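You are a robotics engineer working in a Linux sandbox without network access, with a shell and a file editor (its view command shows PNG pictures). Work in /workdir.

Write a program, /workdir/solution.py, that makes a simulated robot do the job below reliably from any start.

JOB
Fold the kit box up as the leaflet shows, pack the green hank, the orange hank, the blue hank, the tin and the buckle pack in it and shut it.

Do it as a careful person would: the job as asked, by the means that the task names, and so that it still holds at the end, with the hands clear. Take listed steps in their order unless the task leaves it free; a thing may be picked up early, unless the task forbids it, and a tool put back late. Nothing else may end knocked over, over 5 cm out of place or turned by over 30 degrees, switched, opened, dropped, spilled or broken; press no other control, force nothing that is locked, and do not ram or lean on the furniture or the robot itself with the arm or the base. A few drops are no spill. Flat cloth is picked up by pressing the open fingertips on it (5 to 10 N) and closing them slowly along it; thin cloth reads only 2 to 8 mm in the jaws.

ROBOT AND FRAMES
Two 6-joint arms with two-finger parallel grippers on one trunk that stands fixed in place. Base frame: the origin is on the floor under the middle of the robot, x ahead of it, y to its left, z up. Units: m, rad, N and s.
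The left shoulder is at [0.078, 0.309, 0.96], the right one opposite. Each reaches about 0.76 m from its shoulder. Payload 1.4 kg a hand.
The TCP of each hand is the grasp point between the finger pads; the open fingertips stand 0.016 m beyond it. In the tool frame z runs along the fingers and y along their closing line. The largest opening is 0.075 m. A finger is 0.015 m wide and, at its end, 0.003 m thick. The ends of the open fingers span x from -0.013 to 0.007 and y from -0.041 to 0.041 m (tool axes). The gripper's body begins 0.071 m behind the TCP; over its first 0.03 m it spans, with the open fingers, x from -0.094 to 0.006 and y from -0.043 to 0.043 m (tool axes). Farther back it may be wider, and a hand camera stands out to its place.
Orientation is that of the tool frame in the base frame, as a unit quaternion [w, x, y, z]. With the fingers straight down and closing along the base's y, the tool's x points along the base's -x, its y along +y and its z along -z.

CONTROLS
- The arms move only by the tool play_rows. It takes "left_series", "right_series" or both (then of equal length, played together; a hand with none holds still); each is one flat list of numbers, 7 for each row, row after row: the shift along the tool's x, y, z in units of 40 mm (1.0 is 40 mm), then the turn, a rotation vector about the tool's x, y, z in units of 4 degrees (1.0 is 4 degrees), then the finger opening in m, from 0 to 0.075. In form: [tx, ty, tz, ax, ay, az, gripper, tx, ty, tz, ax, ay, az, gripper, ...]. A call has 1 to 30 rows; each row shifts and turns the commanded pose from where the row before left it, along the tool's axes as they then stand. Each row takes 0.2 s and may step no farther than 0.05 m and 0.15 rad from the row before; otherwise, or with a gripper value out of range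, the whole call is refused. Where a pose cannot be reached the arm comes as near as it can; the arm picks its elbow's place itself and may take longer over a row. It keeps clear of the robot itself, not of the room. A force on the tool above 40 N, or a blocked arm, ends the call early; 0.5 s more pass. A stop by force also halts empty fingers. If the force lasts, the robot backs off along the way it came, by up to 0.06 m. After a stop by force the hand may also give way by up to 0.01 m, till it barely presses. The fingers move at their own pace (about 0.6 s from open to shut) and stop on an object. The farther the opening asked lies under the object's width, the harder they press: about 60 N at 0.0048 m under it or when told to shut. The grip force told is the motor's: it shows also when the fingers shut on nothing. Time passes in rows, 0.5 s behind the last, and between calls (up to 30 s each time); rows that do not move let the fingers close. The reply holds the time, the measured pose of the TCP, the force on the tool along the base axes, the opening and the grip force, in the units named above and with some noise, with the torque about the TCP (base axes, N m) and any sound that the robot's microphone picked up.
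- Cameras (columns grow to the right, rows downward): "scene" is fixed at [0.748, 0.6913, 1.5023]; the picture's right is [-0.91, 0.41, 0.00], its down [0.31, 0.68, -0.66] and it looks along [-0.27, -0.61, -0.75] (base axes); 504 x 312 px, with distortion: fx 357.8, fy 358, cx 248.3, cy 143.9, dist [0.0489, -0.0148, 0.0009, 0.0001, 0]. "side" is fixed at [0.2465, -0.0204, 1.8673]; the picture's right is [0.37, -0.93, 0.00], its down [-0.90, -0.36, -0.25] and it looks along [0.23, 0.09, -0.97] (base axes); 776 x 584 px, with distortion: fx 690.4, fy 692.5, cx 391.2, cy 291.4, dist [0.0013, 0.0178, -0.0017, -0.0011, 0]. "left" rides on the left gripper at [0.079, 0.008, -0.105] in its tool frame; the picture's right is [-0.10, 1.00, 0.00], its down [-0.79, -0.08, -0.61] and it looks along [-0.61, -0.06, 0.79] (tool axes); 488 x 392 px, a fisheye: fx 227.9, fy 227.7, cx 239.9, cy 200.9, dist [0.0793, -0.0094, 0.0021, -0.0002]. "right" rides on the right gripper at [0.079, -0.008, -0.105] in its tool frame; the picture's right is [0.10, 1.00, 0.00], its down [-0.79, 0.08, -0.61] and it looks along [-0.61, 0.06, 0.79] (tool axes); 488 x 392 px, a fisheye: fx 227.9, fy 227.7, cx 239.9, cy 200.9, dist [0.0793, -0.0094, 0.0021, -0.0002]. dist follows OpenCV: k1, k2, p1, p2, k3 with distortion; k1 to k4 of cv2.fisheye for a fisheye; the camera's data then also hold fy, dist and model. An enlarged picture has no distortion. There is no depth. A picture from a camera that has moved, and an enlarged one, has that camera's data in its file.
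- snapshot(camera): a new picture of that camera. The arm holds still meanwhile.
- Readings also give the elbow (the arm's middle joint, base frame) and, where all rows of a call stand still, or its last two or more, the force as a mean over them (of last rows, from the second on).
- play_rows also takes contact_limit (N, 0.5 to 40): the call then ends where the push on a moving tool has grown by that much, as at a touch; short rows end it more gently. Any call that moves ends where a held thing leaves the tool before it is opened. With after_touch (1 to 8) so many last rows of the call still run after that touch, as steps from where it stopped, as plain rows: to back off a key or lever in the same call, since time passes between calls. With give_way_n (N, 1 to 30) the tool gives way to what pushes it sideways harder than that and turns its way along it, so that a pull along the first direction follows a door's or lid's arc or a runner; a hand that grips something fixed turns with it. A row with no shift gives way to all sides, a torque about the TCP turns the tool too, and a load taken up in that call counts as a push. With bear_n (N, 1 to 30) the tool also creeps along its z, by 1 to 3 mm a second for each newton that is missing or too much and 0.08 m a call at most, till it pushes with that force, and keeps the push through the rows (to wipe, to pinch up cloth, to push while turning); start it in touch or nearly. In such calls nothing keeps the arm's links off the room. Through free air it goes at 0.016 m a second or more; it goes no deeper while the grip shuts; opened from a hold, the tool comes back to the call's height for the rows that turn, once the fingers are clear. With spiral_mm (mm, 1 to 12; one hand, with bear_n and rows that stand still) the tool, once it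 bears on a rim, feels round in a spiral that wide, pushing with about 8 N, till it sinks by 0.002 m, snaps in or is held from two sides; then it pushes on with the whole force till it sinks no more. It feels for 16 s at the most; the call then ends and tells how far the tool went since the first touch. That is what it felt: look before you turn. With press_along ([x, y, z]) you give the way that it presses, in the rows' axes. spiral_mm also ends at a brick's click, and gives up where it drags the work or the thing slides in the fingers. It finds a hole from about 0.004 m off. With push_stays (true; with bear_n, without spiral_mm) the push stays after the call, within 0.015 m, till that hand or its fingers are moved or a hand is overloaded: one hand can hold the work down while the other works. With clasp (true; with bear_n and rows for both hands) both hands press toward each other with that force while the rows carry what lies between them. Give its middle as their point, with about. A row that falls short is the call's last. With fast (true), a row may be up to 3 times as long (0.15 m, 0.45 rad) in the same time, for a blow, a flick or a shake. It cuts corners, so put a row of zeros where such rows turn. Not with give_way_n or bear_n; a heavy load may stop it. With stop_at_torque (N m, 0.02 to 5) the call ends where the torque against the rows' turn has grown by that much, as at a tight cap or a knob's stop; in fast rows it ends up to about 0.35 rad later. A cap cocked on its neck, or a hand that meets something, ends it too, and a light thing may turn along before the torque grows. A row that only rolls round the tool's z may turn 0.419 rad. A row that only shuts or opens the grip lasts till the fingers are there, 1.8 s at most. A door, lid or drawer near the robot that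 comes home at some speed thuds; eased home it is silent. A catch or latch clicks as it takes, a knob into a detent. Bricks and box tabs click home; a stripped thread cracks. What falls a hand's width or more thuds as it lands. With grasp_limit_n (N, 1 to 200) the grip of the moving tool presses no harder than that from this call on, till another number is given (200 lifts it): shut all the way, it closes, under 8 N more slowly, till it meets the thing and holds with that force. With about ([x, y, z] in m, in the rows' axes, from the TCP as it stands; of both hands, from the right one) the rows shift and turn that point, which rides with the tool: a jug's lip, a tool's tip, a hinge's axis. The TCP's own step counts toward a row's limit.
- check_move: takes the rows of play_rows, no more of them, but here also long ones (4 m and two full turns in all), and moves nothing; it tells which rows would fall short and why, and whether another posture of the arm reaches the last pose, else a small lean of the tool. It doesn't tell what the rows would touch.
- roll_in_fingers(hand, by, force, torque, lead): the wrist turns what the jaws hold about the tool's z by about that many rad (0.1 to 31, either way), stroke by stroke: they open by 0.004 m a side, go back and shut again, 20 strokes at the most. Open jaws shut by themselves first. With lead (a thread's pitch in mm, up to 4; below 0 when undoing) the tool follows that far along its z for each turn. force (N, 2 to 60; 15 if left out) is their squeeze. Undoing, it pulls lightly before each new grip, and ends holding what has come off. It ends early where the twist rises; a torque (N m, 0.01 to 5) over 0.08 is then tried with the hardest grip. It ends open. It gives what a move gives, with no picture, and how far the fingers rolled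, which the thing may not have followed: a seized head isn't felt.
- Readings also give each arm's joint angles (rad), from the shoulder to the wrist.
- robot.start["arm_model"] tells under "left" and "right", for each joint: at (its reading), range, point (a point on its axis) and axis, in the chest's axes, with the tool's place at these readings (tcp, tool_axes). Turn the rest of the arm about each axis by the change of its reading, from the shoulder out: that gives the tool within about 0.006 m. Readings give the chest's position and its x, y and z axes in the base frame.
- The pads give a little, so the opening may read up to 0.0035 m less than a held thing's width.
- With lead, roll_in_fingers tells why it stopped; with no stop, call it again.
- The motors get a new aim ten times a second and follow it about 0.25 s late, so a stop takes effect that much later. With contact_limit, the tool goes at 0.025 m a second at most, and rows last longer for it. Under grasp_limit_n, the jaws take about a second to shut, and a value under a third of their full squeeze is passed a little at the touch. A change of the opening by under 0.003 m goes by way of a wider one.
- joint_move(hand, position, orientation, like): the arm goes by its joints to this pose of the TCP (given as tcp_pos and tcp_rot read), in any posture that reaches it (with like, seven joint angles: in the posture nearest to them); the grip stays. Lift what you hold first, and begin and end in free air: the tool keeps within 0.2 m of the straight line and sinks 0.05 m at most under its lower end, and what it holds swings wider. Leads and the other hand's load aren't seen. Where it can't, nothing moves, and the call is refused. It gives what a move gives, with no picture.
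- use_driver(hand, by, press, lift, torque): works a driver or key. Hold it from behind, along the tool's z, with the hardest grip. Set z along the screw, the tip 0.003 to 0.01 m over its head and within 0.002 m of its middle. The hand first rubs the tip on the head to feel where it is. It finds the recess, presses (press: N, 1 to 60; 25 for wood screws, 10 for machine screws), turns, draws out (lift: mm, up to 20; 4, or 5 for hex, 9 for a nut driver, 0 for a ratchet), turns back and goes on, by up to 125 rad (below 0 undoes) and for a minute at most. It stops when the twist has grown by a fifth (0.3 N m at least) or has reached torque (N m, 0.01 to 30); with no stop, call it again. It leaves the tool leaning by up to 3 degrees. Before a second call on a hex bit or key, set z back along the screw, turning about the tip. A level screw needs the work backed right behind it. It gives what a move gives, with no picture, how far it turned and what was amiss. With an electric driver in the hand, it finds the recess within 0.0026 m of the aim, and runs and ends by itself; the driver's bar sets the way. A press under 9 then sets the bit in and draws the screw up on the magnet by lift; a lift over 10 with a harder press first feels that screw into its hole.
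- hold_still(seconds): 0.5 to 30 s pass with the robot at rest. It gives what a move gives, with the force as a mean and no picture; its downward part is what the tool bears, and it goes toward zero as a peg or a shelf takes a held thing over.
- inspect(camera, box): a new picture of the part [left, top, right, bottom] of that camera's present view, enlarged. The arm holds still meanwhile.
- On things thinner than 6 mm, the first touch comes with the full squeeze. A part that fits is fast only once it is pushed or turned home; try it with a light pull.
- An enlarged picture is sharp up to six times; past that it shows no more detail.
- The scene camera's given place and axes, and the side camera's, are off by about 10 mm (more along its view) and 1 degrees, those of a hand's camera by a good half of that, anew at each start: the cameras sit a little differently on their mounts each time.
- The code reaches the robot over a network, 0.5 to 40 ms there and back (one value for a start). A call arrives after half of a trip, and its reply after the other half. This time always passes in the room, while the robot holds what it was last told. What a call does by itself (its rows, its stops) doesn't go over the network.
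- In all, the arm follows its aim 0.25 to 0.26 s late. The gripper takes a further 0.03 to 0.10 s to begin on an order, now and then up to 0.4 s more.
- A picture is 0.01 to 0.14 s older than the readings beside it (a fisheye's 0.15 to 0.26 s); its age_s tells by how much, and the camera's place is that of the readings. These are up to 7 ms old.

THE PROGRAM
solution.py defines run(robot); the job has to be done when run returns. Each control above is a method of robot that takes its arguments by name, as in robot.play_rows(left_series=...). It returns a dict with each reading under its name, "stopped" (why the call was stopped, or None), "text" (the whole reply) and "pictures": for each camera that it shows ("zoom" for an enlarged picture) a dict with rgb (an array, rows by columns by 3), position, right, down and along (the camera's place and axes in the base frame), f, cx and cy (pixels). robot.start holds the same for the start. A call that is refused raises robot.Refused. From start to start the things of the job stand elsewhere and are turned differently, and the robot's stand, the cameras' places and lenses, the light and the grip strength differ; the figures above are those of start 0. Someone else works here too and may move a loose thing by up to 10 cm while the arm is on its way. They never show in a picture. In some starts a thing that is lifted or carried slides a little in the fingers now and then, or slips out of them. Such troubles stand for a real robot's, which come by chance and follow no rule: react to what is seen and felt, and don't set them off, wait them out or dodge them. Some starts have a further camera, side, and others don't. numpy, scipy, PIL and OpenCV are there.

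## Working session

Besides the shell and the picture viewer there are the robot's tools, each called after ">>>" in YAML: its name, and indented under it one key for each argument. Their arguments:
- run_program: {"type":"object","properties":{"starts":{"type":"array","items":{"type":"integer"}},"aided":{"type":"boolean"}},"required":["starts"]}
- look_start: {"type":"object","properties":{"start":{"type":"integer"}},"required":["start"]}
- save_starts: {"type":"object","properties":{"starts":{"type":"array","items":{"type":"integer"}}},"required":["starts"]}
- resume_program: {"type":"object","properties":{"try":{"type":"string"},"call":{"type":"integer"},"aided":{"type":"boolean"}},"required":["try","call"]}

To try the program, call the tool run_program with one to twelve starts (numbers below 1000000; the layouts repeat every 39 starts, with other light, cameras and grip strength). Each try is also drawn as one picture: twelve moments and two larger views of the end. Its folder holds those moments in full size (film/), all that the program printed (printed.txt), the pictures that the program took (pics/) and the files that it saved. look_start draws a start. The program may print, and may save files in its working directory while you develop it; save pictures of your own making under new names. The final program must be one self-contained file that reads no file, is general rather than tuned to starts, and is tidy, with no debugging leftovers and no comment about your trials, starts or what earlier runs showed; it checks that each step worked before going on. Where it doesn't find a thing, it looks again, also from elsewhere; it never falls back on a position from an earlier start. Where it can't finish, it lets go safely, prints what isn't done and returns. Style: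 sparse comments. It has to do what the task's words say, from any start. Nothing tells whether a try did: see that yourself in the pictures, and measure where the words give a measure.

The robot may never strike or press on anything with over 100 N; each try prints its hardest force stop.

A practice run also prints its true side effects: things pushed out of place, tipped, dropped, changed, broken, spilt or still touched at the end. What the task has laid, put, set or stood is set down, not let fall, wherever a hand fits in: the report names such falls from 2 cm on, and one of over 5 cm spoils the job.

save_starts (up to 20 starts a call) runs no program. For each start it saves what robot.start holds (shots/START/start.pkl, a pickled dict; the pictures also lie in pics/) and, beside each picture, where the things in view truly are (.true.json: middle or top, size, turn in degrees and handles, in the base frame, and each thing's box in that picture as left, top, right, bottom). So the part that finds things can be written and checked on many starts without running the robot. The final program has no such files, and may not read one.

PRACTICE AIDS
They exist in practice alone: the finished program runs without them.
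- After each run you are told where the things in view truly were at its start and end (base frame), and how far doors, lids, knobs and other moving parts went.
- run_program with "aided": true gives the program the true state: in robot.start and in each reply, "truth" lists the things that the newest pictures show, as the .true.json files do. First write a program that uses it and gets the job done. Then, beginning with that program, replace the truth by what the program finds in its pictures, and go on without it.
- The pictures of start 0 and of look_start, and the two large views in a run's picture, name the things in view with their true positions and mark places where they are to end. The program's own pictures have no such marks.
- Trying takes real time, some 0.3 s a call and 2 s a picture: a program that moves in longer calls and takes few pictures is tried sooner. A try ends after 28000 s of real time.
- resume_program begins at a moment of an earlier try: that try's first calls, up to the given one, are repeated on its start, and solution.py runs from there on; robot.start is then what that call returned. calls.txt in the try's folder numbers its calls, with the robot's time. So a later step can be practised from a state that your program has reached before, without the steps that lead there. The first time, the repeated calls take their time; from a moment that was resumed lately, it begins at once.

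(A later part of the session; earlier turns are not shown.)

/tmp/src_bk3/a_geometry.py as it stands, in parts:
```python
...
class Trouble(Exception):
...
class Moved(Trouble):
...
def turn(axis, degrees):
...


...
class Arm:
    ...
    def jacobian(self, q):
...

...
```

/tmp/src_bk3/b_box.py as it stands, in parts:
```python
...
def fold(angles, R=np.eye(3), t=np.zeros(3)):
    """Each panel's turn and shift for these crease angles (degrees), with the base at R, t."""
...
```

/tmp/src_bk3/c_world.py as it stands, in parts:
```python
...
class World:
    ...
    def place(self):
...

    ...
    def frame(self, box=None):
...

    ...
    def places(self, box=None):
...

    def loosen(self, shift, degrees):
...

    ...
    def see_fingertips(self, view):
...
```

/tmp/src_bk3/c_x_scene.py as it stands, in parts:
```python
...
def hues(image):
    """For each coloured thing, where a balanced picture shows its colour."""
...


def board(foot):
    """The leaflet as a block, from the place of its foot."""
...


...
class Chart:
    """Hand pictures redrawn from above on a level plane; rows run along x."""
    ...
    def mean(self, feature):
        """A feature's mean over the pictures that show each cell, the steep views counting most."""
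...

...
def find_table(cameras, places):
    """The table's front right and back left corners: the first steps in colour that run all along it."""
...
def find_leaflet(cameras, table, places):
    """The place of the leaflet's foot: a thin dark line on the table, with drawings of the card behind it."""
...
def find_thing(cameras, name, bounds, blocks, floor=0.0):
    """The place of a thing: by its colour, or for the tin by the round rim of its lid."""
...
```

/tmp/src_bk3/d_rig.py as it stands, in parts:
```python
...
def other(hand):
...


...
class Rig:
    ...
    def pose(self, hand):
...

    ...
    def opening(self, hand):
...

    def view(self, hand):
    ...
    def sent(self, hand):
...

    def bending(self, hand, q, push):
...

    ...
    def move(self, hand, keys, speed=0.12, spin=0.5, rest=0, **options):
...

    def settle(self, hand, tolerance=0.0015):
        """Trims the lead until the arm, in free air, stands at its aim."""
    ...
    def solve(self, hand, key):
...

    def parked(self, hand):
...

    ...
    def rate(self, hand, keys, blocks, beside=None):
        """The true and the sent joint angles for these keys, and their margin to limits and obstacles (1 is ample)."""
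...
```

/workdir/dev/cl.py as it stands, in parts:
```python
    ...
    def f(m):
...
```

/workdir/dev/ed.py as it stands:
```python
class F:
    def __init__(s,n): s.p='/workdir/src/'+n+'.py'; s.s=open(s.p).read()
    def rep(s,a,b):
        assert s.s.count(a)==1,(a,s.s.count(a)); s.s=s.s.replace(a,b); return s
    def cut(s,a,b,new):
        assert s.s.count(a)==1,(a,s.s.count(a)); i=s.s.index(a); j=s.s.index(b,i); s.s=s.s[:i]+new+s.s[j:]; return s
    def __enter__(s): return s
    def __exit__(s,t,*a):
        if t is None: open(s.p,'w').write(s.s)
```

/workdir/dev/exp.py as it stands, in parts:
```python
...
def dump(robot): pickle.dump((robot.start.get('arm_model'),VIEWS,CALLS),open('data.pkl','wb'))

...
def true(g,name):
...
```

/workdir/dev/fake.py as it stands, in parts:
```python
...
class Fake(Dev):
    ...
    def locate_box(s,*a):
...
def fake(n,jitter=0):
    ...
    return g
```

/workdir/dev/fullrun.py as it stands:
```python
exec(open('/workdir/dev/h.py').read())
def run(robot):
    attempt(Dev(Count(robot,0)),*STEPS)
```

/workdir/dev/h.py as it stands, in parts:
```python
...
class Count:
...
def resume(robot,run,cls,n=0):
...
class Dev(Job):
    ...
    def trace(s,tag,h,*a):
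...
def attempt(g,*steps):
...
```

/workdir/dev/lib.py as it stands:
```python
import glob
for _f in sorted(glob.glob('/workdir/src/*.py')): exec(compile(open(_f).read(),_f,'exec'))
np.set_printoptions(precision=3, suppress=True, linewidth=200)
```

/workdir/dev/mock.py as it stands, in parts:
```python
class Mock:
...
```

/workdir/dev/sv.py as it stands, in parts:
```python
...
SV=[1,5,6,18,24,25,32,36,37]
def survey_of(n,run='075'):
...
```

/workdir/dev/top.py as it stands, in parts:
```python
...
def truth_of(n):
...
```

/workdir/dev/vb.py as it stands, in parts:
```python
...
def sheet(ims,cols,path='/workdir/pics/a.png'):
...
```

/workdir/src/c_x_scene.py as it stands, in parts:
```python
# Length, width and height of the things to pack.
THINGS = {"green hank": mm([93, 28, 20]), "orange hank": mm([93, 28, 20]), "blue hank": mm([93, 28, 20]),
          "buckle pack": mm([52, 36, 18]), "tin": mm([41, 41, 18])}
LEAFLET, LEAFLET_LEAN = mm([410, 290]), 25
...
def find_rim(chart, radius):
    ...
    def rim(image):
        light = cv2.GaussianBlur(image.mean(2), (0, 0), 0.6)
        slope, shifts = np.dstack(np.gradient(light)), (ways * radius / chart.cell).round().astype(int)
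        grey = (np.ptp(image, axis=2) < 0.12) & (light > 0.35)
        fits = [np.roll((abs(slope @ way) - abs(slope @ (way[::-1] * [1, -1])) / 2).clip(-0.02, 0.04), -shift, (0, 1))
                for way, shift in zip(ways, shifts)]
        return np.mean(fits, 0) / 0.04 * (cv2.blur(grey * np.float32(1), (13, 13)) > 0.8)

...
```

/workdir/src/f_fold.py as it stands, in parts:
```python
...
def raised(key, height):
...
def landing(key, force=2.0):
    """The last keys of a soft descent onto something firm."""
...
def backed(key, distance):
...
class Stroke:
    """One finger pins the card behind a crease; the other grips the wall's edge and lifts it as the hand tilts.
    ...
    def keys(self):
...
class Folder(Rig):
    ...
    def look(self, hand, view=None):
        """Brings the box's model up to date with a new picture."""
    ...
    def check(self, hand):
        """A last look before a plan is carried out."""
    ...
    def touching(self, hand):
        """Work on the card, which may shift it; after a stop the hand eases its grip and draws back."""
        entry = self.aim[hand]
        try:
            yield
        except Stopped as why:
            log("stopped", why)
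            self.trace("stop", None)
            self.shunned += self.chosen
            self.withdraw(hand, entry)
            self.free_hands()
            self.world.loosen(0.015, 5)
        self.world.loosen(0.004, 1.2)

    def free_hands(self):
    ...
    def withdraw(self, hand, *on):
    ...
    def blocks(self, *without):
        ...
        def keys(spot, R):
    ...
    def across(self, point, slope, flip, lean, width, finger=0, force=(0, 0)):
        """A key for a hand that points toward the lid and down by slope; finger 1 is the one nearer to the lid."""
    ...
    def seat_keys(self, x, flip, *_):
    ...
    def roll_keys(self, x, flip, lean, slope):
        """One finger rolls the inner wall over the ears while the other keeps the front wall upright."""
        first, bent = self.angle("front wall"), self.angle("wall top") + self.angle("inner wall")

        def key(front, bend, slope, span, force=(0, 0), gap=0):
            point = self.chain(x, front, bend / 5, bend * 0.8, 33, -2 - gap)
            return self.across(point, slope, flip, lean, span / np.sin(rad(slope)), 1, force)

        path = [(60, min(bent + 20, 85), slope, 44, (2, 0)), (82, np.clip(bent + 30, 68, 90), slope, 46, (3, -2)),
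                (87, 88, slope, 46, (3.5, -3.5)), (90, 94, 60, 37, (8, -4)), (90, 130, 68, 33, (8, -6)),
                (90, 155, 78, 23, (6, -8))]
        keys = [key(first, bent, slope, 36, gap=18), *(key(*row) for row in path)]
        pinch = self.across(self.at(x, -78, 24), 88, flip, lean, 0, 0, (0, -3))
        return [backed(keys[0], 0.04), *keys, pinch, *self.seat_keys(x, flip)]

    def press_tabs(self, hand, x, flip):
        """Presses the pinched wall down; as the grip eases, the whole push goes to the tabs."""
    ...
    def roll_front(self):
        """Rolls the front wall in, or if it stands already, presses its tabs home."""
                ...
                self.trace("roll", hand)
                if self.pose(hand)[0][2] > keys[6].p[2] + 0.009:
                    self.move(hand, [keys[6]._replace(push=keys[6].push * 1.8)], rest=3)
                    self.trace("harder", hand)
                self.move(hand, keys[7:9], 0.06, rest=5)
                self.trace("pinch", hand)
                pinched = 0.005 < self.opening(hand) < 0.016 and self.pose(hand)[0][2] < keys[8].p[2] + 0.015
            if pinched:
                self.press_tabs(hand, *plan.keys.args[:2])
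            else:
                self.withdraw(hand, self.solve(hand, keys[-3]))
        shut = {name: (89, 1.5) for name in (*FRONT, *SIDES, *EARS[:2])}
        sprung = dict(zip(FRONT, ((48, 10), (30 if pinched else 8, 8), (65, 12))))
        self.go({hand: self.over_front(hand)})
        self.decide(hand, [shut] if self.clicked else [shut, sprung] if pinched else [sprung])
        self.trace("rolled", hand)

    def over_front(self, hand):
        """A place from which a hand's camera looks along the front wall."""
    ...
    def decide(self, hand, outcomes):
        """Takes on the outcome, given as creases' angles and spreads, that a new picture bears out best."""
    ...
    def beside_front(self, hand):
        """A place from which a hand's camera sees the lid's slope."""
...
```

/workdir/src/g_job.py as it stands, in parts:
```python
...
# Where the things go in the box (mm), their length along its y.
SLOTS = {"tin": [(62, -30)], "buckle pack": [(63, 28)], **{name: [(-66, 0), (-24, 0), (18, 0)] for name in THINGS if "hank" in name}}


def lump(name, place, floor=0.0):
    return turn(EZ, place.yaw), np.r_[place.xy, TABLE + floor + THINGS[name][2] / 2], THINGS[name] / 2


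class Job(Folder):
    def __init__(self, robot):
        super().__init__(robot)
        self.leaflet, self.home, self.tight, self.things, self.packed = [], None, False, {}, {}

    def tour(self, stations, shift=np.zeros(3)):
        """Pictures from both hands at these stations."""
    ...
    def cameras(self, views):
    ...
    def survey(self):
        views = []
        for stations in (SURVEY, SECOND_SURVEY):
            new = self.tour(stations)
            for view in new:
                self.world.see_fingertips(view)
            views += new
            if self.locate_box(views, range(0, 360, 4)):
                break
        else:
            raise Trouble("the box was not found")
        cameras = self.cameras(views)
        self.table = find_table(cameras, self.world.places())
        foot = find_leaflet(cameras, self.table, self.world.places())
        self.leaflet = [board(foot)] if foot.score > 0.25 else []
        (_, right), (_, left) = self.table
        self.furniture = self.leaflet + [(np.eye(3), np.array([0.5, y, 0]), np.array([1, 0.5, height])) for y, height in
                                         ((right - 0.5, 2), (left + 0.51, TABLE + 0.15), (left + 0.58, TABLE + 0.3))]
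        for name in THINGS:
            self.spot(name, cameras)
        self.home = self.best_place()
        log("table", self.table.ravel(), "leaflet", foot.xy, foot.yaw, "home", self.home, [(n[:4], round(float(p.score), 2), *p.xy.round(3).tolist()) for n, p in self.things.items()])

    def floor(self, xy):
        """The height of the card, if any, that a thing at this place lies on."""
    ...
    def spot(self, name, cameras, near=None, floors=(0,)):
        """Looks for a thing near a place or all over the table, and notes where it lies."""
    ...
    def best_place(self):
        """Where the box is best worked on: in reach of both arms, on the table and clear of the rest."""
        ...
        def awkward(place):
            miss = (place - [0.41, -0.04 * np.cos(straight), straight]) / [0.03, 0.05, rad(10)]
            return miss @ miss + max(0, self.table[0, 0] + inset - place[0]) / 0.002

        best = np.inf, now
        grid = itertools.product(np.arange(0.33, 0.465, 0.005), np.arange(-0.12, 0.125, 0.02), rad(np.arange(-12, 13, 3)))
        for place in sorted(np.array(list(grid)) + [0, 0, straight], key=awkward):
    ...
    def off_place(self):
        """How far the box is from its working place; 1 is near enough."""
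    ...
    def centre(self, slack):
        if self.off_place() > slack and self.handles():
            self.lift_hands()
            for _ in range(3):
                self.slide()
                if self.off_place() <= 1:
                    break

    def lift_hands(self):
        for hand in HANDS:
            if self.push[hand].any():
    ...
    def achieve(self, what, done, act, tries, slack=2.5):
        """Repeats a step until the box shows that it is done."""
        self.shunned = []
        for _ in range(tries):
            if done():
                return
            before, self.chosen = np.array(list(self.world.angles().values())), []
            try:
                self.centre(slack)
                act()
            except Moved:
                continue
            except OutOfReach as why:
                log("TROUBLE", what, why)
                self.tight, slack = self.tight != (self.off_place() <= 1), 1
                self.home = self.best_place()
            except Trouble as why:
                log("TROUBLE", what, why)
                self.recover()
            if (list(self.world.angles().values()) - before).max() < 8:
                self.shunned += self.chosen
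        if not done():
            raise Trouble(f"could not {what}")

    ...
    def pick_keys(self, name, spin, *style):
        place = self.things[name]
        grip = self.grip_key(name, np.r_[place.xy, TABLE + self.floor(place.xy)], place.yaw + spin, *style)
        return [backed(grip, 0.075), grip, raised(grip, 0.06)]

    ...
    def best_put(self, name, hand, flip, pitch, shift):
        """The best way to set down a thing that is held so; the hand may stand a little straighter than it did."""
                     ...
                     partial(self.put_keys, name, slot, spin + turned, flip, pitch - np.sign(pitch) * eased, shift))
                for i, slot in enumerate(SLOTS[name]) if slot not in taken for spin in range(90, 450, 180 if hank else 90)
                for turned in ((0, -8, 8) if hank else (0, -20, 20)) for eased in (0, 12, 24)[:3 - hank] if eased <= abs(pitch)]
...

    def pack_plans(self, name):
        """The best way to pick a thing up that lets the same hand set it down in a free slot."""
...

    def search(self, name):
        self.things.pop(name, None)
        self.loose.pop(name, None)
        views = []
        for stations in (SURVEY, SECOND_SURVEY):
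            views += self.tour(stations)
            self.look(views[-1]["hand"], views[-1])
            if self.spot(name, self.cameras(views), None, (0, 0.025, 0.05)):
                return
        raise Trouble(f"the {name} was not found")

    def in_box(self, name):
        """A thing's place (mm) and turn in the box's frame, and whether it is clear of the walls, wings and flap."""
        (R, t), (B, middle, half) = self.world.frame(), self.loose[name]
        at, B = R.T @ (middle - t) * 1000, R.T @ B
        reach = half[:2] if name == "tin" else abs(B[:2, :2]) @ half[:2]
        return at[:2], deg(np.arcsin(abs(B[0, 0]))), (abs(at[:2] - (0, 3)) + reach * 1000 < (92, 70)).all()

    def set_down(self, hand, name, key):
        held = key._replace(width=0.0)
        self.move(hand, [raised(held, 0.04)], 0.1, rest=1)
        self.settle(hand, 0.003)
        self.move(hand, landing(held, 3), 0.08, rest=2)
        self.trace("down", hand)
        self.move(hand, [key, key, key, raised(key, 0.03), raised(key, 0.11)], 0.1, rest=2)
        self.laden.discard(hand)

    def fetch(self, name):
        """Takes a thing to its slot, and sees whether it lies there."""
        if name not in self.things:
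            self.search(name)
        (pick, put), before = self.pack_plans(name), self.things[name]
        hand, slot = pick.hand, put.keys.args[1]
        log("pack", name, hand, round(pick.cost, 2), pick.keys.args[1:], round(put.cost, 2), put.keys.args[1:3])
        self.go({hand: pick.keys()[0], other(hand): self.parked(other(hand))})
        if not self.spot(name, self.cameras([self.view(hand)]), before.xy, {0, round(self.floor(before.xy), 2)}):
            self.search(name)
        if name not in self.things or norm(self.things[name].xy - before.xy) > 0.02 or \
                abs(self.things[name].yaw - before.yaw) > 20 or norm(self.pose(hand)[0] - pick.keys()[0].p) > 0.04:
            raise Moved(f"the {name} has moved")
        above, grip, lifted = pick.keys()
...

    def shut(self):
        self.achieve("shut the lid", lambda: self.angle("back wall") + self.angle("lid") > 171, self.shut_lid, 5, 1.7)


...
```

```bash
cd /workdir; python3 dev/cl.py 091_start4 0 1000 | cut -c1-200
```

```text
/workdir/runs/091_start4
from /workdir/runs/090_start4/st/387.1.pkl 388.0
TROUBLE close the front wall no way to reach the front wall with both hands
slide left 0.09548612584769206 ('left side', 0, 1, 0) [ 0.42 -0.04 0. ]
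 look 1 left 0.89 {F=38 T=6 I=28 Ls=90 Lfe=97 Lbe=92 Rs=88 Rfe=97 Rbe=97} [416 12 4]
400 slid L tip -101 -42 31 miss -0 -2 2 F -2 6 0 w 2.1 g 36 {Ls=90 Lbe=96 Lfe=94 F=38 T=5 I=28 Rbe=96 Rfe=96} @411,-0.031,2,0
402 placed L tip -100 -1 87 miss -2 -1 1 F 0 0 -1 w 40.5 g 0 {} @411,-0.031,2,0
 look 4 right 0.64 {Rbe=100} [420 -37 1]
roll right (-55, 1, 0, 55) 2.02
416 roll R tip -56 -64 44 miss 1 -3 -8 F -4 -9 11 w 33.5 g 6 {Lfe=104 T=20 I=91 F=91 Rs=88} @411,-0.031,2,0
418 pinch R tip -55 -77 34 miss 0 -1 -10 F -3 -0 8 w 9.7 g 49 {Lfe=90 T=44 I=128} @411,-0.031,2,0
423 press 18 R tip -60 -77 28 miss 5 -1 -10 F 5 1 21 w 9.8 g 12 {T=55 I=122 Rs=90} @411,-0.031,2,0
424 eased R tip -60 -78 28 miss 5 -0 -10 F 4 -0 21 w 9.8 g 7 {} @411,-0.031,2,0
426 open R tip -59 -79 26 miss 4 1 -8 F 2 -1 21 w 17.6 g 0 {T=70 I=105 Rs=88} @411,-0.031,2,0
428 home R tip -58 -80 28 miss 3 2 -10 F -1 -1 14 w 17.6 g 0 {} @411,-0.031,2,0
432 press 18 R tip -59 -78 27 miss 4 -0 -9 F 5 1 20 w 9.0 g 34 {I=111} @411,-0.031,2,0
433 eased R tip -59 -78 27 miss 4 -0 -9 F 5 1 21 w 9.0 g 34 {} @411,-0.031,2,0
435 open R tip -59 -80 25 miss 4 2 -7 F 1 -1 20 w 17.8 g 0 heard: click, click {T=80 I=99} @411,-0.031,2,0
437 home R tip -59 -80 26 miss 4 2 -8 F -1 -2 15 w 17.8 g 0 {} @411,-0.031,2,0
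decide [(0.84)]
 look 5 right 0.85 {F=89 T=89 I=89 Lfe=89 Rs=90 Rfe=89} [421 -38 1]
440 rolled R tip 10 -111 121 miss -1 2 3 F 2 1 1 w 50.1 g 0 {Rfe=90} @411,-0.031,2,0
440 KEEP tray L tip -2 50 3 miss 1 -4 -0 F -2 2 22 w 0.0 g 18 R tip 10 -111 121 miss -1 2 3 F 2 1 1 w 50.1 g 0 {} @411,-0.031,2,0
ALL DONE
446 end L tip -82 362 216 miss 0 -2 -1 F 3 -0 1 w 20.0 g 0 R tip -86 -282 216 miss -4 1 -1 F 3 0 1 w 50.1 g 0 {} @41,-0.031,2,0
```

```bash
cd /workdir; cat > /tmp/e1.py <<'E'
import sys; sys.path.insert(0,'/workdir/dev')
from ed import F
with F('f_fold') as f:
    f.cut('    def press_tabs(self, hand, x, flip):','    def roll_front(self):','''    def press_tabs(self, hand, x, flip):
        """Presses the pinched wall down till its tabs enter; as the fingers open, the whole push drives them home."""
        heel = partial(self.heel_key, x, flip)
        q = self.solve(hand, heel(0))
        force = min(28, MOST_GAP / norm(self.arms[hand].jacobian(q)[2][:3] @ self.bending(hand, q, heel(0, 1).push)))
        for grip in (13, 18, 10, 25):
            self.move(hand, [heel(0, 2, 60)], 0.06, 0.3, rest=3, grasp_limit_n=grip)
            self.move(hand, [heel(0, force)], rest=5)
            self.trace("press %.0f" % force, hand)
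            self.move(hand, [heel(18, force)], rest=8)
            self.trace("open", hand)
            if self.clicked:
                break
        self.move(hand, [heel(18), *self.seat_keys(x, flip)[1::-1]], rest=2)

''')
E
python3 /tmp/e1.py; cat > solution.py <<'E'
exec(open('/workdir/dev/h.py').read())
def run(robot):
    g=resume(robot,'090_start36',Dev,215)
    attempt(g,'fold_lid')
E
ls runs/090_start36/st; python3 dev/cl.py 090_start36 400 1000 | cut -c1-200 | head -20; cat dev/mock.py
```

```text
124.2.pkl
175.5.pkl
201.6.pkl
231.4.pkl
271.4.pkl
304.7.pkl
327.8.pkl
404.4.pkl
55.6.pkl
/workdir/runs/090_start36
401 home L tip 56 -78 23 miss -1 0 -5 F 1 -2 22 w 16.5 g 0 {I=92 T=88} @417,0.062,-177,0
decide [(0.92)]
 look 76 left 0.95 {F=88 T=89 I=89 Ls=90 Lfe=89 Rfe=89} [430 80 186]
404 rolled L tip -10 -108 125 miss 0 0 -1 F -5 2 0 w 49.8 g 0 {} @417,0.062,-177,0
404 KEEP tray L tip -10 -108 125 miss 0 0 -1 F -5 2 0 w 49.8 g 0 R tip 2 68 5 miss -1 -3 -2 F 2 3 23 w 0.1 g 13 {} @417,0.062,-177,0
TROUBLE raise the left wing no way to reach the left wing
TROUBLE raise the left wing no way to reach the left wing
TROUBLE raise the left wing no way to reach the left wing
TROUBLE raise the left wing no way to reach the left wing
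TROUBLE raise the left wing no way to reach the left wing
TROUBLE raise the left wing no way to reach the left wing
TROUBLE raise the left wing no way to reach the left wing
TROUBLE raise the left wing no way to reach the left wing
TROUBLE raise the left wing no way to reach the left wing
TROUBLE raise the left wing no way to reach the left wing
TROUBLE raise the left wing no way to reach the left wing
TROUBLE raise the left wing no way to reach the left wing
GAVE UP could not raise the left wing
417 end L tip 71 -245 217 miss 2 -3 -2 F -3 2 2 w 49.8 g 0 R tip 134 388 216 miss 0 1 -2 F -3 -0 2 w 20.0 g 0 {} @415,0.062,-177,0
class Mock:
    class Refused(Exception): pass
    def __init__(s,n):
        s.start=pickle.load(open(f'/workdir/shots/{n}/start.pkl','rb')); s.t=0; s.n=0
        s.arms={h:Arm(s.start['arm_model'][h],np.array(s.start['chest position'])) for h in HANDS}
        s.q={h:np.array(s.start[h+'_joint angles'])[JOINTS] for h in HANDS}; s.w={h:OPEN for h in HANDS}; s.pose={}; s.g=None; s.wid=None
        for h in HANDS:
            s.pose[h]=np.array(s.start[h+'_tcp_pos']),Rotation.from_quat(np.roll(s.start[h+'_tcp_rot'],-1)).as_matrix()
    def reply(s):
        r={'t':s.t,'stopped':None,'text':''}
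        for h in HANDS:
            q=s.g.aim[h] if s.g else s.q[h]; p,R=s.arms[h].fk(q)
            r.update({h+'_tcp_pos':p,h+'_tcp_rot':np.roll(Rotation.from_matrix(R).as_quat(),1),h+'_joint angles':np.insert(q,2,0),h+'_width':s.wid(h) if s.wid else s.w[h],h+'_grip_force':0,h+'_contact_force':[0,0,0]})
        return r
    def play_rows(s,**k):
        s.n+=1
        for h in HANDS:
            if h+'_series' not in k: continue
            rows=np.reshape(k[h+'_series'],(-1,7)); assert len(rows)<=30; f=3 if k.get('fast') else 1
            for r in rows:
                assert norm(r[:3])*.04<=.05*f and norm(r[3:6])*rad(4)<=.15*f and 0<=r[6]<=.075,r
                p,R=s.pose[h]; s.pose[h]=p+R@r[:3]*.04,R@expm(r[3:6]*rad(4)); s.w[h]=r[6]
                q,room=s.arms[h].ik(*s.pose[h]); s.q[h]=q[0]; L=s.arms[h].limits
                if (q<L[:,0]-.01).any() or (q>L[:,1]+.01).any(): print('LIMIT',h,q)
        s.t+=.5+.2*len(rows); return s.reply()
    def hold_still(s,seconds): s.t+=seconds; return s.reply()
    def snapshot(s,camera):
        c=dict(s.start['pictures'][camera]); c['rgb']=c['rgb']*0; return {**s.reply(),'pictures':{camera:c}}
    def check_move(s,**k): return {'text':'every row is in reach'}
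    def joint_move(s,hand,position,orientation,like=None):
        s.pose[hand]=np.array(position),Rotation.from_quat(np.roll(orientation,-1)).as_matrix(); s.t+=1; return s.reply()
```

```bash
cd /workdir; cat > dev/off.py <<'E'
# offline: a Job from a checkpoint, for planning checks.  g=load('090_start36',404)
exec(open('/workdir/dev/vb.py').read()); exec(open('/workdir/dev/mock.py').read())
def load(run,t,cls=Job):
    n=int(run.split('start')[1])%39
    f=min(glob.glob(f'/workdir/runs/{run}/st/*.pkl'),key=lambda x:abs(float(os.path.basename(x)[:-4])-t))
    d,x,P,mod=pickle.load(open(f,'rb')); m=Mock(n); m.start['arm_model']=mod
    g=cls(Count(m,0)); g.__dict__.update(d); g.world.x,g.world.P=x,P; m.g=g
    for h in HANDS: m.pose[h]=g.arms[h].fk(g.sent(h))
    return g
E
cat > /tmp/w1.py <<'E'
exec(open('/workdir/dev/off.py').read())
g=load('090_start36',404); print(g.world.place(),g.table,g.home,{k:(v[1]).round(3) for k,v in g.loose.items()})
def best(name):
    res=[]
    for along, flip, lean, tilt in itertools.product((0, -1, 1), (1, -1), (0, -20, 20), (48, 41, 34, 27, 20)):
        s=Stroke(g.world,name,along,flip,lean,tilt)
        for h in HANDS:
            res.append((round(float(g.rate(h,s.keys(),g.blocks(name))[1]),2),round(float(g.rate(h,s.keys(),[])[1]),2),h,along,flip,lean,tilt))
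    return sorted(res)[::-1][:3]
for x,y in [(.43,.08),(.41,.08),(.39,.08),(.39,.04),(.41,.04),(.43,.04),(.43,.0),(.41,0),(.41,.12)]:
    g.world.put([x,y,3.246],0,0); print(x,y,[best(n)[0] for n in WINGS+('flap',)])
E
python3 /tmp/w1.py
```

```text
[0.43  0.08  3.237] [[ 0.256 -0.471]
 [ 0.9    0.534]] [0.43  0.08  3.246] {'green hank': array([ 0.34 , -0.367,  0.75 ]), 'orange hank': array([ 0.35 , -0.273,  0.75 ]), 'blue hank': array([0.356, 0.341, 0.75 ]), 'buckle pack': array([0.506, 0.435, 0.749]), 'tin': array([ 0.538, -0.309,  0.749])}
0.43 0.08 [(-1.1, -1.1, 'right', -1, 1, 20, 48), (1.0, 1.0, 'right', 1, 1, 0, 27), (1.0, 1.0, 'right', 1, -1, 20, 41)]
0.41 0.08 [(1.0, 1.0, 'right', 1, 1, 20, 27), (1.0, 1.0, 'right', 1, 1, 20, 20), (1.0, 1.0, 'right', 1, -1, 0, 41)]
0.39 0.08 [(1.0, 1.0, 'right', 1, 1, 20, 27), (1.0, 1.0, 'right', 1, 1, 20, 20), (1.0, 1.0, 'right', 1, -1, 0, 41)]
0.39 0.04 [(1.0, 1.0, 'right', 1, 1, 20, 27), (1.0, 1.0, 'right', 1, 1, 20, 27), (1.0, 1.0, 'right', 1, -1, 0, 41)]
0.41 0.04 [(1.0, 1.0, 'right', 0, 1, 20, 27), (1.0, 1.0, 'right', 1, 1, 20, 27), (1.0, 1.0, 'right', 1, -1, 0, 41)]
0.43 0.04 [(0.03, 0.03, 'right', -1, 1, 20, 48), (1.0, 1.0, 'right', 1, 1, 20, 20), (1.0, 1.0, 'right', 1, -1, 20, 41)]
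0.43 0.0 [(0.15, 0.15, 'right', 0, -1, 20, 48), (1.0, 1.0, 'right', 1, 1, 20, 27), (1.0, 1.0, 'right', 1, -1, 20, 41)]
0.41 0 [(1.0, 1.0, 'right', -1, 1, 20, 27), (1.0, 1.0, 'right', 1, 1, 20, 27), (1.0, 1.0, 'right', 1, -1, 0, 41)]
0.41 0.12 [(1.0, 1.0, 'right', 1, 1, 20, 27), (1.0, 1.0, 'right', 1, 1, 0, 27), (1.0, 1.0, 'right', 1, -1, 0, 41)]
```

```bash
cd /workdir; cat > /tmp/e1.py <<'E'
import sys; sys.path.insert(0,'/workdir/dev')
from ed import F
with F('f_fold') as f:
    f.cut('''        path = [(60, min(bent + 20, 85), slope, 44, (2, 0))''','''        pinch = self.across''','''        def behind(front, reach, width, force, gap=0):
            E, t = fold({"front wall": front}, *self.world.frame())["front wall"]
            return self.across(E @ mm([x, -81.5 - reach, -gap]) + t, slope, flip, lean, width, -1, (force, 0))

        if bent < 75:
            keys = [key(first, bent, slope, 36, gap=18), key(60, min(bent + 20, 85), slope, 44, (2, 0)),
                    key(82, np.clip(bent + 30, 68, 90), slope, 46, (3, -2)), key(87, 88, slope, 46, (3.5, -3.5))]
        else:
            keys = [behind(first, 42, 64, 0, 14), behind(62, 42, 64, 2), behind(78, 38, 60, 5), behind(90, 34, 52, 8)]
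        keys += [key(90, 94, 60, 37, (8, -4)), key(90, 130, 68, 33, (8, -6)), key(90, 155, 78, 23, (6, -8))]
''')
    f.rep('''                self.press_tabs(hand, *plan.keys.args[:2])
            else:
                self.withdraw(hand, self.solve(hand, keys[-3]))
''','''                self.press_tabs(hand, *plan.keys.args[:2])
            back = keys[1::-1] if standing else keys[-2:-4:-1] if self.clicked else keys[5::-1]
            self.move(hand, [raised(key, 0.004) for key in back], 0.1, rest=2)
''')
    f.rep('''        self.move(hand, [heel(18), *self.seat_keys(x, flip)[1::-1]], rest=2)
''','''        self.move(hand, [heel(18)])
''')
with F('c_x_scene') as f:
    f.rep('''"blue hank": mm([93, 28, 20]),
          "buckle pack": mm([52, 36, 18]), "tin": mm([41, 41, 18])}''','''"blue hank": mm([93, 28, 20]),
          "tin": mm([41, 41, 18]), "buckle pack": mm([52, 36, 18])}''')
    f.rep('(13, 13)) > 0.8','(17, 17)) > 0.8')
with F('g_job') as f:
    f.cut('SLOTS = {','def lump','''SLOTS = {"tin": [(60, -32)], "buckle pack": [(60, 29)]}
HANK_SLOTS = [(-66, 0), (-26, 0), (14, 0)]


''')
    f.rep('''        self.leaflet, self.home, self.tight, self.things, self.packed = [], None, False, {}, {}
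''','''        self.leaflet, self.home, self.barred, self.tight = [], None, [], False
        self.things, self.packed, self.stocked = {}, {}, False
''')
    f.rep('''        for name in THINGS:
            self.spot(name, cameras)
''','''        for name in TIN_LAST:
            self.spot(name, cameras)
''')
    f.rep('HANK_SLOTS = [','TIN_LAST = sorted(THINGS, key=lambda name: name == "tin")\nHANK_SLOTS = [')
    f.rep('''            miss = (place - [0.41, -0.04 * np.cos(straight), straight]) / [0.03, 0.05, rad(10)]
            return miss @ miss + max(0, self.table[0, 0] + inset - place[0]) / 0.002
''','''            miss = (place - [0.41, -0.04 * np.cos(straight), straight]) / [0.03, 0.05, rad(10)]
            tried = sum((abs(place - barred) < (0.014, 0.05, rad(8))).all() for barred in self.barred)
            inward = max(0, self.table[0, 0] + inset - place[0]) / 0.002
            return miss @ miss + inward + max(0, place[0] - 0.415) / 0.008 + 5 * tried
''')
    f.rep('''        self.shunned = []
        for _ in range(tries):''','''        self.shunned, self.barred = [], []
        for _ in range(tries):''')
    f.rep('''                self.tight, slack = self.tight != (self.off_place() <= 1), 1
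                self.home = self.best_place()
''','''                if self.off_place() <= 1:
                    self.tight = not self.tight
                    self.barred.append(self.world.place())
                self.home, slack = self.best_place(), 1
''')
    f.rep('''        self.free_hands()
        for name, angle in''','''        self.free_hands()
        self.laden.clear()
        for name, angle in''')
    f.rep('return [backed(grip, 0.075), grip, raised(grip, 0.06)]','return [raised(grip, 0.12), grip, backed(grip, 0.06), raised(grip, 0.06)]')
    f.rep('for i, slot in enumerate(SLOTS[name]) if slot not in taken for spin','for i, slot in enumerate(SLOTS.get(name, HANK_SLOTS)) if slot not in taken\n                for spin')
    f.cut('    def search(self, name):','    def shut(self):','''    def search(self, name):
        views = []
        for stations in (SURVEY, SECOND_SURVEY):
            views += self.tour(stations)
            self.look(views[-1]["hand"], views[-1])
            if self.spot(name, self.cameras(views), None, (0, 0.025, 0.05)):
                return
        self.forget(name)
        raise Trouble(f"the {name} was not found")

    def forget(self, name):
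        self.things.pop(name, None)
        self.loose.pop(name, None)

    def in_tray(self, name, slack):
        """Whether a thing lies in the tray, clear of where the wings and the flap come down."""
        (R, t), (B, middle, half) = self.world.frame(), self.loose[name]
        reach = half[:2] if name == "tin" else abs((R.T @ B)[:2, :2]) @ half[:2]
        log("in tray", name, (R.T @ (middle - t) * 1000).round(), reach * 1000)
        return (abs((R.T @ (middle - t))[:2] - mm([0, 3])) + reach < mm([94, 71]) + slack).all()

    def set_down(self, hand, key):
        held = key._replace(width=0.0)
        self.move(hand, [raised(held, 0.04)], 0.1, rest=1)
        self.settle(hand, 0.003)
        self.move(hand, landing(held, 3), 0.08, rest=2)
        self.trace("down", hand)
        self.move(hand, [key, key, key, raised(key, 0.03), raised(key, 0.11)], 0.1, rest=2)
        self.laden.discard(hand)

    def pick_up(self, name, pick):
        """Looks at a thing from above, grips and lifts it; gives the key of the grip."""
        hand, before = pick.hand, self.things[name]
        goals = {hand: pick.keys()[0], other(hand): self.parked(other(hand))}
        self.go(goals)
        if not self.spot(name, self.cameras([self.view(hand)]), before.xy, {0, round(self.floor(before.xy), 2)}):
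            self.search(name)
            self.go(goals)
        if norm(self.things[name].xy - before.xy) > 0.02 or abs(self.things[name].yaw - before.yaw) > 20:
            raise Moved(f"the {name} has moved")
        _, grip, above, lifted = pick.keys()
        self.move(hand, [above, backed(grip, 0.028)], rest=1)
        self.settle(hand, 0.003)
        self.move(hand, landing(grip, 1.5), 0.08, rest=1)
        self.move(hand, [grip._replace(width=0.0)], rest=6, grasp_limit_n=22)
        self.trace("grip", hand)
        if not LEAST_HELD < self.opening(hand) < THINGS[name][1] + 0.01:
            self.move(hand, [grip, grip, grip, above], rest=2)
            raise Moved(f"the {name} was missed")
        self.forget(name)
        self.laden.add(hand)
        self.move(hand, [lifted._replace(width=0.0)], 0.1)
        return grip

    def fetch(self, name):
        """Takes a thing to a free slot, or back to where it lay if that fails."""
        if name not in self.things:
            self.search(name)
        pick, put = self.pack_plans(name)
        hand = pick.hand
        log("pack", name, hand, round(pick.cost, 2), pick.keys.args[1:], round(put.cost, 2), put.keys.args[1:])
        grip = self.pick_up(name, pick)
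        try:
            self.go({hand: put.keys()[0]._replace(width=0.0)}, 1)
            self.check(hand)
        except Trouble:
            if self.opening(hand) > LEAST_HELD:
                self.go({hand: raised(grip, 0.06)._replace(width=0.0)}, 1)
                self.set_down(hand, grip)
            raise
        self.trace("carried", hand)
        self.set_down(hand, put.keys()[1])
        self.world.loosen(0.004, 1.5)
        self.packed[name] = put.keys.args[1]
        self.trace("KEEP " + name, None)

    def take_stock(self, tries):
        """Looks into the tray; what does not lie well in it counts as not packed."""
        views = []
        for hand in sorted(HANDS, key=lambda hand: norm(self.pose(hand)[0] - self.at(0, 0, 0))):
            self.go({hand: Key(self.at(0, 0, 160) + EX * 0.014, DOWN, OPEN), other(hand): self.parked(other(hand))})
            views.append(self.look(hand))
            good = [name for name in TIN_LAST if self.spot(name, self.cameras(views), self.at(0, 0, 0), (CARD,))
                    and self.in_tray(name, 0.002 * tries[name])]
            if len(good) == len(THINGS):
                break
        for name in good:
            self.forget(name)
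        self.packed = {name: self.packed[name] for name in good}
        self.stocked = len(good) == len(THINGS)

    def pack(self):
        tries = dict.fromkeys(THINGS, -1)

        def act():
            missing = [name for name in THINGS if name not in self.packed]
            if not missing:
                return self.take_stock(tries)
            name = min(missing, key=lambda name: (tries[name] + 1) // 2)
            tries[name] += 1
            self.fetch(name)

        self.lift_hands()
        self.achieve("pack the things", lambda: self.stocked, act, 24, 3)
        self.trace("KEEP packed", None)

''')
    f.rep('TIN_LAST = sorted','LEAST_HELD = 0.012\nTIN_LAST = sorted')
E
python3 /tmp/e1.py; cat dev/d1.py; cat dev/sv.py; cat /tmp/p1.py
```

```text
import sys
exec(open('/workdir/dev/fake.py').read())
for n in map(int,sys.argv[1:]):
    LOG=open('/tmp/dry/%d.log'%n,'w')
    t=time.time(); g=fake(n); res='ok'
    try:
        for f in (g.survey,g.bend_inner_wall,g.raise_sides,g.fold_ears,g.close_front,g.fold_lid,g.pack,g.shut,g.leave): f()
    except Trouble as e: res='FAILED '+str(e)
    LOG.close(); L=open('/tmp/dry/%d.log'%n).read()
    print(n,res,'home',(g.home*[1e3,1e3,57.3]).round(),'t %.0f'%g.reply['t'],'cpu %.0f'%(time.time()-t),sorted(set(l[8:] for l in L.split('\n') if l.startswith('TROUBLE'))),flush=True)
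exec(open('/workdir/dev/top.py').read()); exec(open('/workdir/dev/mock.py').read())
SV=[1,5,6,18,24,25,32,36,37]
def survey_of(n,run='075'):
    V,s=pickle.load(open(glob.glob(f'/workdir/runs/{run}_start{n}/views.pkl')[0],'rb')); m=Mock(n); m.start.update(s); g=Dev(Count(m,0)); return g,V
exec(open('/workdir/dev/fake.py').read())
LOG=open('/tmp/dry/p.log','w')
def ready(n):
    g=fake(n); g.survey(); g.world.put(g.home,0,0)
    for k in (*FRONT,*SIDES,*EARS): g.world.expect(k,89 if 'back' not in k else 97,1)
    for k,a in (('left wing',98),('right wing',98),('flap',55),('back wall',19)): g.world.expect(k,a,1)
    return g
if __name__=='__main__':
  for n in map(int,sys.argv[1:]):
    g=ready(n); out=[]
    for name in SLOTS:
        t=time.time()
        try: a,b=g.pack_plans(name); r='%s %.1f+%.1f'%(a.hand[0],a.cost,b.cost); bad=a.cost+b.cost>4.5
        except OutOfReach: r='NONE'; bad=True
        if bad: out.append('%s %s %.0f: %s (%.1fs)'%(name[:5],g.things[name].xy,g.things[name].yaw,r,time.time()-t))
    if out: print(n,'leaflet',np.round(SC[n][1][1],2),SC[n][1][2],'table',g.table.ravel()[[0,1,3]],*out,sep=' | ')
```

```bash
cd /workdir; cat dev/fake.py; cat > /tmp/t9.py <<'E'
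exec(open('/workdir/dev/sv.py').read())
import json
LOG=open('/dev/null','w')
for n in SV:
    g,V=survey_of(n); T={t['name']:t for t in json.load(open(f'/workdir/shots/{n}/pics/000_scene.true.json'))} if 0 else None
    V=V[:6]
    for v in V: g.world.see_fingertips(v)
    g.locate_box(V,range(0,360,4)); c=g.cameras(V); g.table=find_table(c,g.world.places()); g.leaflet=[board(find_leaflet(c,g.table,g.world.places()))]
    for name in TIN_LAST: g.spot(name,c)
    print(n,g.things.get('tin'))
E
python3 /tmp/t9.py 2>&1 | tail -12
```

```text
# dry run of the whole job on a layout, with perfect perception
import sys,os
exec(open('/workdir/dev/top.py').read()); exec(open('/workdir/dev/mock.py').read())
os.makedirs('/tmp/dry',exist_ok=True); os.chdir('/tmp/dry')
World.fit=lambda *a,**k:1; World.see_fingertips=lambda *a:None; World.clash=lambda *a:0; World.gauge=lambda w,v,n,A:(w.angles()[n],99); show=lambda *a,**k:None; keep=lambda *a:None
SC=pickle.load(open('/workdir/dev/scenes.pkl','rb')) if os.path.exists('/workdir/dev/scenes.pkl') else {}
class Fake(Dev):
    shut_at=.0085
    def seen(s,*a): pass
    def record(s,*a): pass
    def opening(s,h): return max(s.reply[h+'_width'],s.shut_at)
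    def trace(s,tag,h,*a):
        if a and isinstance(a[0],Stroke): k=a[0]; log('  stroke',h,k.name,'flip',k.flip,'lean',k.lean,'tilt',k.tilt,'along',k.along)
        if tag.startswith('KEEP'): log(tag,'%.0f'%s.reply['t'])
        if tag=='press': s.clicked=True
    def wall_angle(s,*a): return super().wall_angle(*a)+7
    def locate_box(s,*a):
        if s.home is None: b=s.T['kit box']; s.world.put([*b['centre'][:2],rad(b['yaw'])],0,0)
        return True
    def fetch(s,name):
        s.shut_at=THINGS[name][1]; super().fetch(name)
    def set_down(s,hand,name,key):
        super().set_down(hand,name,key); s.T[name]={'centre':key.p+key.R[:,2]*TIP,'yaw':deg(np.arctan2(key.R[1,1],key.R[0,1]))+90}
def fake(n,jitter=0):
    global find_table,find_leaflet,find_thing
    m=Mock(n); g=Fake(Count(m,0)); m.g=g; g.T=T=truth_of(n)
    find_table=lambda *a:SC[n][0]; find_leaflet=lambda *a:Place(*SC[n][1])
    find_thing=lambda c,k,*a:Place(1,np.array(T[k]['centre'][:2]),T[k]['yaw'])
    return g
1 Place(score=np.float32(0.6760735), xy=array([ 0.63 , -0.225]), yaw=0)
5 Place(score=np.float32(0.6561729), xy=array([ 0.562, -0.298]), yaw=0)
6 Place(score=np.float32(0.83366615), xy=array([ 0.341, -0.359]), yaw=0)
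18 Place(score=np.float32(0.7561406), xy=array([ 0.443, -0.341]), yaw=0)
24 None
25 Place(score=np.float32(0.70401496), xy=array([ 0.481, -0.373]), yaw=0)
32 Place(score=np.float32(0.71735734), xy=array([ 0.57 , -0.423]), yaw=0)
36 Place(score=np.float32(0.6052335), xy=array([ 0.536, -0.307]), yaw=0)
37 Place(score=np.float32(0.6987883), xy=array([ 0.345, -0.309]), yaw=0)
```

```bash
cd /workdir; cat > /tmp/t9.py <<'E'
exec(open('/workdir/dev/sv.py').read())
LOG=open('/dev/null','w'); D={}
for n in SV:
    g,V=survey_of(n); T=truth_of(n)
    for v in V: g.world.see_fingertips(v)
    g.locate_box(V[:6],range(0,360,4)); c=g.cameras(V[:6]); g.table=find_table(c,g.world.places()); g.leaflet=[board(find_leaflet(c,g.table,g.world.places()))]
    for name in TIN_LAST[:4]: g.spot(name,c)
    b=T['kit box']['centre']; off=g.world.place()[:2]-b[:2]
    D[n]=(c,g.table,g.leaflet+list(g.loose.values()),np.array(T['tin']['centre'][:2])+off)
pickle.dump(D,open('/tmp/tin.pkl','wb'))
E
python3 /tmp/t9.py 2>&1 | tail -12; cat > /tmp/t10.py <<'E'
exec(open('/workdir/dev/vb.py').read())
D=pickle.load(open('/tmp/tin.pkl','rb')); ims=[]
for k in range(3):
  for n,(c,tb,hid,xy) in D.items():
    ch=Chart([c[2*k+1]],xy+np.array([[-.05],[.05]]),.000625,.018); ims.append((ch.images[0][:160,:160]*200).clip(0,255).astype(np.uint8))
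sheet(ims,9)
E
python3 /tmp/t10.py
```

```text
(no output)
```

View /workdir/pics/a.png

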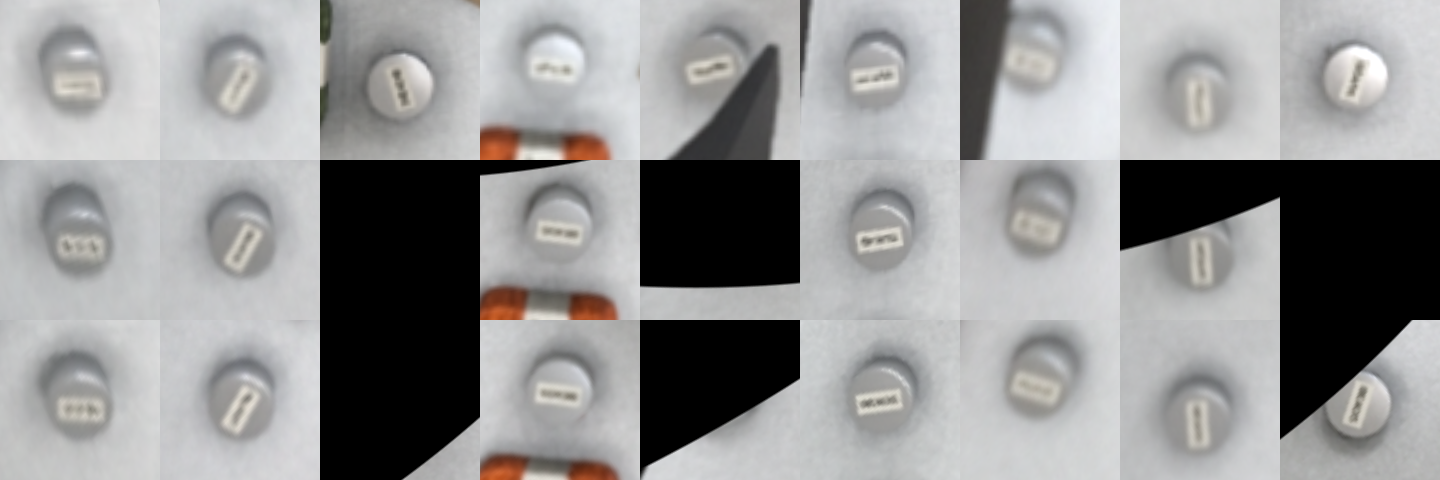

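```bash
cd /workdir; cat > /tmp/e1.py <<'E'
import sys; sys.path.insert(0,'/workdir/dev')
from ed import F
with F('c_x_scene') as f:
    f.rep('''        return np.mean(fits, 0) / 0.04 * (cv2.blur(grey * np.float32(1), (17, 17)) > 0.8)
''','''        cord = sum(mask for name, mask in hues(image).items() if "hank" in name) * np.float32(1)
        plain = (cv2.blur(grey * np.float32(1), (13, 13)) > 0.8) & (cv2.blur(cord.astype(np.float32), (19, 19)) < 0.08)
        return np.mean(fits, 0) / 0.04 * plain
''')
    f.rep(' if "hank" in name) * np.float32(1)\n',' if "hank" in name)\n')
with F('g_job') as f:
    f.rep('''        if place.score < (0.58 if name == "tin" else 0.45):
            return False
''','''        expected = near is not None and norm(place.xy - near[:2]) < 0.015
        if place.score < (0.58 if name == "tin" else 0.45) - 0.12 * expected:
            return False
''')
E
python3 /tmp/e1.py; cat > /tmp/t10.py <<'E'
exec(open('/workdir/dev/vb.py').read())
D=pickle.load(open('/tmp/tin.pkl','rb'))
for n,(c,tb,hid,xy) in D.items():
    p=find_thing(c,'tin',tb+[(0,.02),(0,-.02)],hid); q=find_thing(c,'tin',tb+[(0,.02),(0,-.02)],hid[:1]+[lump('tin',Place(0,xy,0))]); print(n,round(p.score,2),(p.xy-xy)*1e3,'false',round(q.score,2),q.xy)
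E
python3 /tmp/t10.py; python3 - <<'E'
import re
s=open('/workdir/dev/fake.py').read()
s=s.replace("def set_down(s,hand,name,key):\n        super().set_down(hand,name,key); s.T[name]=","def set_down(s,hand,key):\n        super().set_down(hand,key); s.T[s.cur]=").replace("s.shut_at=THINGS[name][1];","s.cur=name; s.shut_at=THINGS[name][1];").replace("if tag=='press'","if tag[:5]=='press'")
open('/workdir/dev/fake.py','w').write(s)
E
(python3 dev/d1.py 36 4 > /tmp/o1 2>&1 &  python3 dev/d1.py 1 6 > /tmp/o2 2>&1; wait); cat /tmp/o1 /tmp/o2
```

```text
1 0.68 [-6.447  0.933] false 0.47 [0.41  0.393]
5 0.66 [2.645 1.795] false 0.44 [ 0.442 -0.204]
6 0.83 [ 2.343 -0.486] false 0.33 [0.225 0.203]
18 0.76 [-17.101  -0.798] false 0.44 [ 0.491 -0.273]
24 0.44 [-21.8   -13.705] false 0.39 [0.311 0.264]
25 0.7 [-13.129  -1.576] false 0.39 [ 0.421 -0.279]
32 0.72 [-19.067  -2.537] false 0.5 [ 0.494 -0.519]
36 0.61 [12.325 -0.129] false 0.44 [ 0.334 -0.379]
37 0.7 [-3.911 -4.316] false 0.33 [0.809 0.527]
36 ok home [415.  80. 186.] t 475 cpu 20 []
4 FAILED could not pack the things home [415.   0.   3.] t 514 cpu 21 ['pack the things the left hand cannot reach its aim', 'pack the things the right hand cannot reach its aim']
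LIMIT right [[0.6   1.097 0.492 1.563 1.579 0.603]]
LIMIT right [[0.6   1.097 0.492 1.563 1.579 0.603]]
LIMIT right [[0.6   1.097 0.492 1.563 1.579 0.603]]
1 ok home [415. -20.   3.] t 481 cpu 21 ['pack the things the left hand cannot reach its aim']
6 ok home [390.  40. 171.] t 497 cpu 28 ['raise the right wing no way to reach the right wing']
```

```bash
cd /workdir; cat > /tmp/e1.py <<'E'
import sys; sys.path.insert(0,'/workdir/dev')
from ed import F
with F('f_fold') as f:
    f.cut('    def over_front(self, hand):','    def decide(','''    def overlook(self, hand, y, height):
        """The key from which a hand's camera looks down on the box at this place along it (mm)."""
        tilts = [turn(EY, -pitch) for pitch in (0, 8, 16, 24)]
        keys = [Key(self.at(0, y, 0) + E @ mm([12, 0, height]), E @ DOWN, OPEN) for E in tilts]
        return next((key for key in keys if self.rate(hand, [key], self.furniture)[1] > 0.2), keys[-1])

''')
    f.rep('self.go({hand: self.over_front(hand)})','self.go({hand: self.overlook(hand, -110, 140)})')
    f.rep('self.go({front: self.beside_front(front)})','self.go({front: self.overlook(front, -90, 170)})')
    i=f.s.index('\n    def beside_front'); f.s=f.s[:i]
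with F('g_job') as f:
    f.rep('Key(self.at(0, 0, 160) + EX * 0.014, DOWN, OPEN)','self.overlook(hand, 0, 160)')
E
python3 /tmp/e1.py; (python3 dev/d1.py 4 2 25 32 33 > /tmp/o1 2>&1 &  python3 dev/d1.py 1 13 24 26 37 > /tmp/o2 2>&1; wait); cat /tmp/o1 /tmp/o2
```

```text
4 ok home [415.   0.   3.] t 482 cpu 20 []
2 ok home [420. -40.   0.] t 479 cpu 21 []
25 ok home [405. -40.   3.] t 482 cpu 25 []
32 ok home [ 450.   40. -180.] t 518 cpu 24 ['close the front wall no way to reach the front wall with both hands', 'raise the left side no way to reach the left side', 'raise the right side no way to reach the right side', 'raise the right wing no way to reach the right wing']
33 ok home [410. -40.   0.] t 478 cpu 22 []
1 ok home [415. -20.   3.] t 478 cpu 20 []
13 ok home [ 400.   60. -183.] t 500 cpu 26 []
24 ok home [410. -40.   3.] t 489 cpu 25 []
26 ok home [400. -20.  -6.] t 472 cpu 21 []
37 ok home [390.   0.   3.] t 494 cpu 25 ['raise the left side no way to reach the left side']
```

```bash
cd /workdir; cp dev/fullrun.py solution.py
```

```text
(no output)
```

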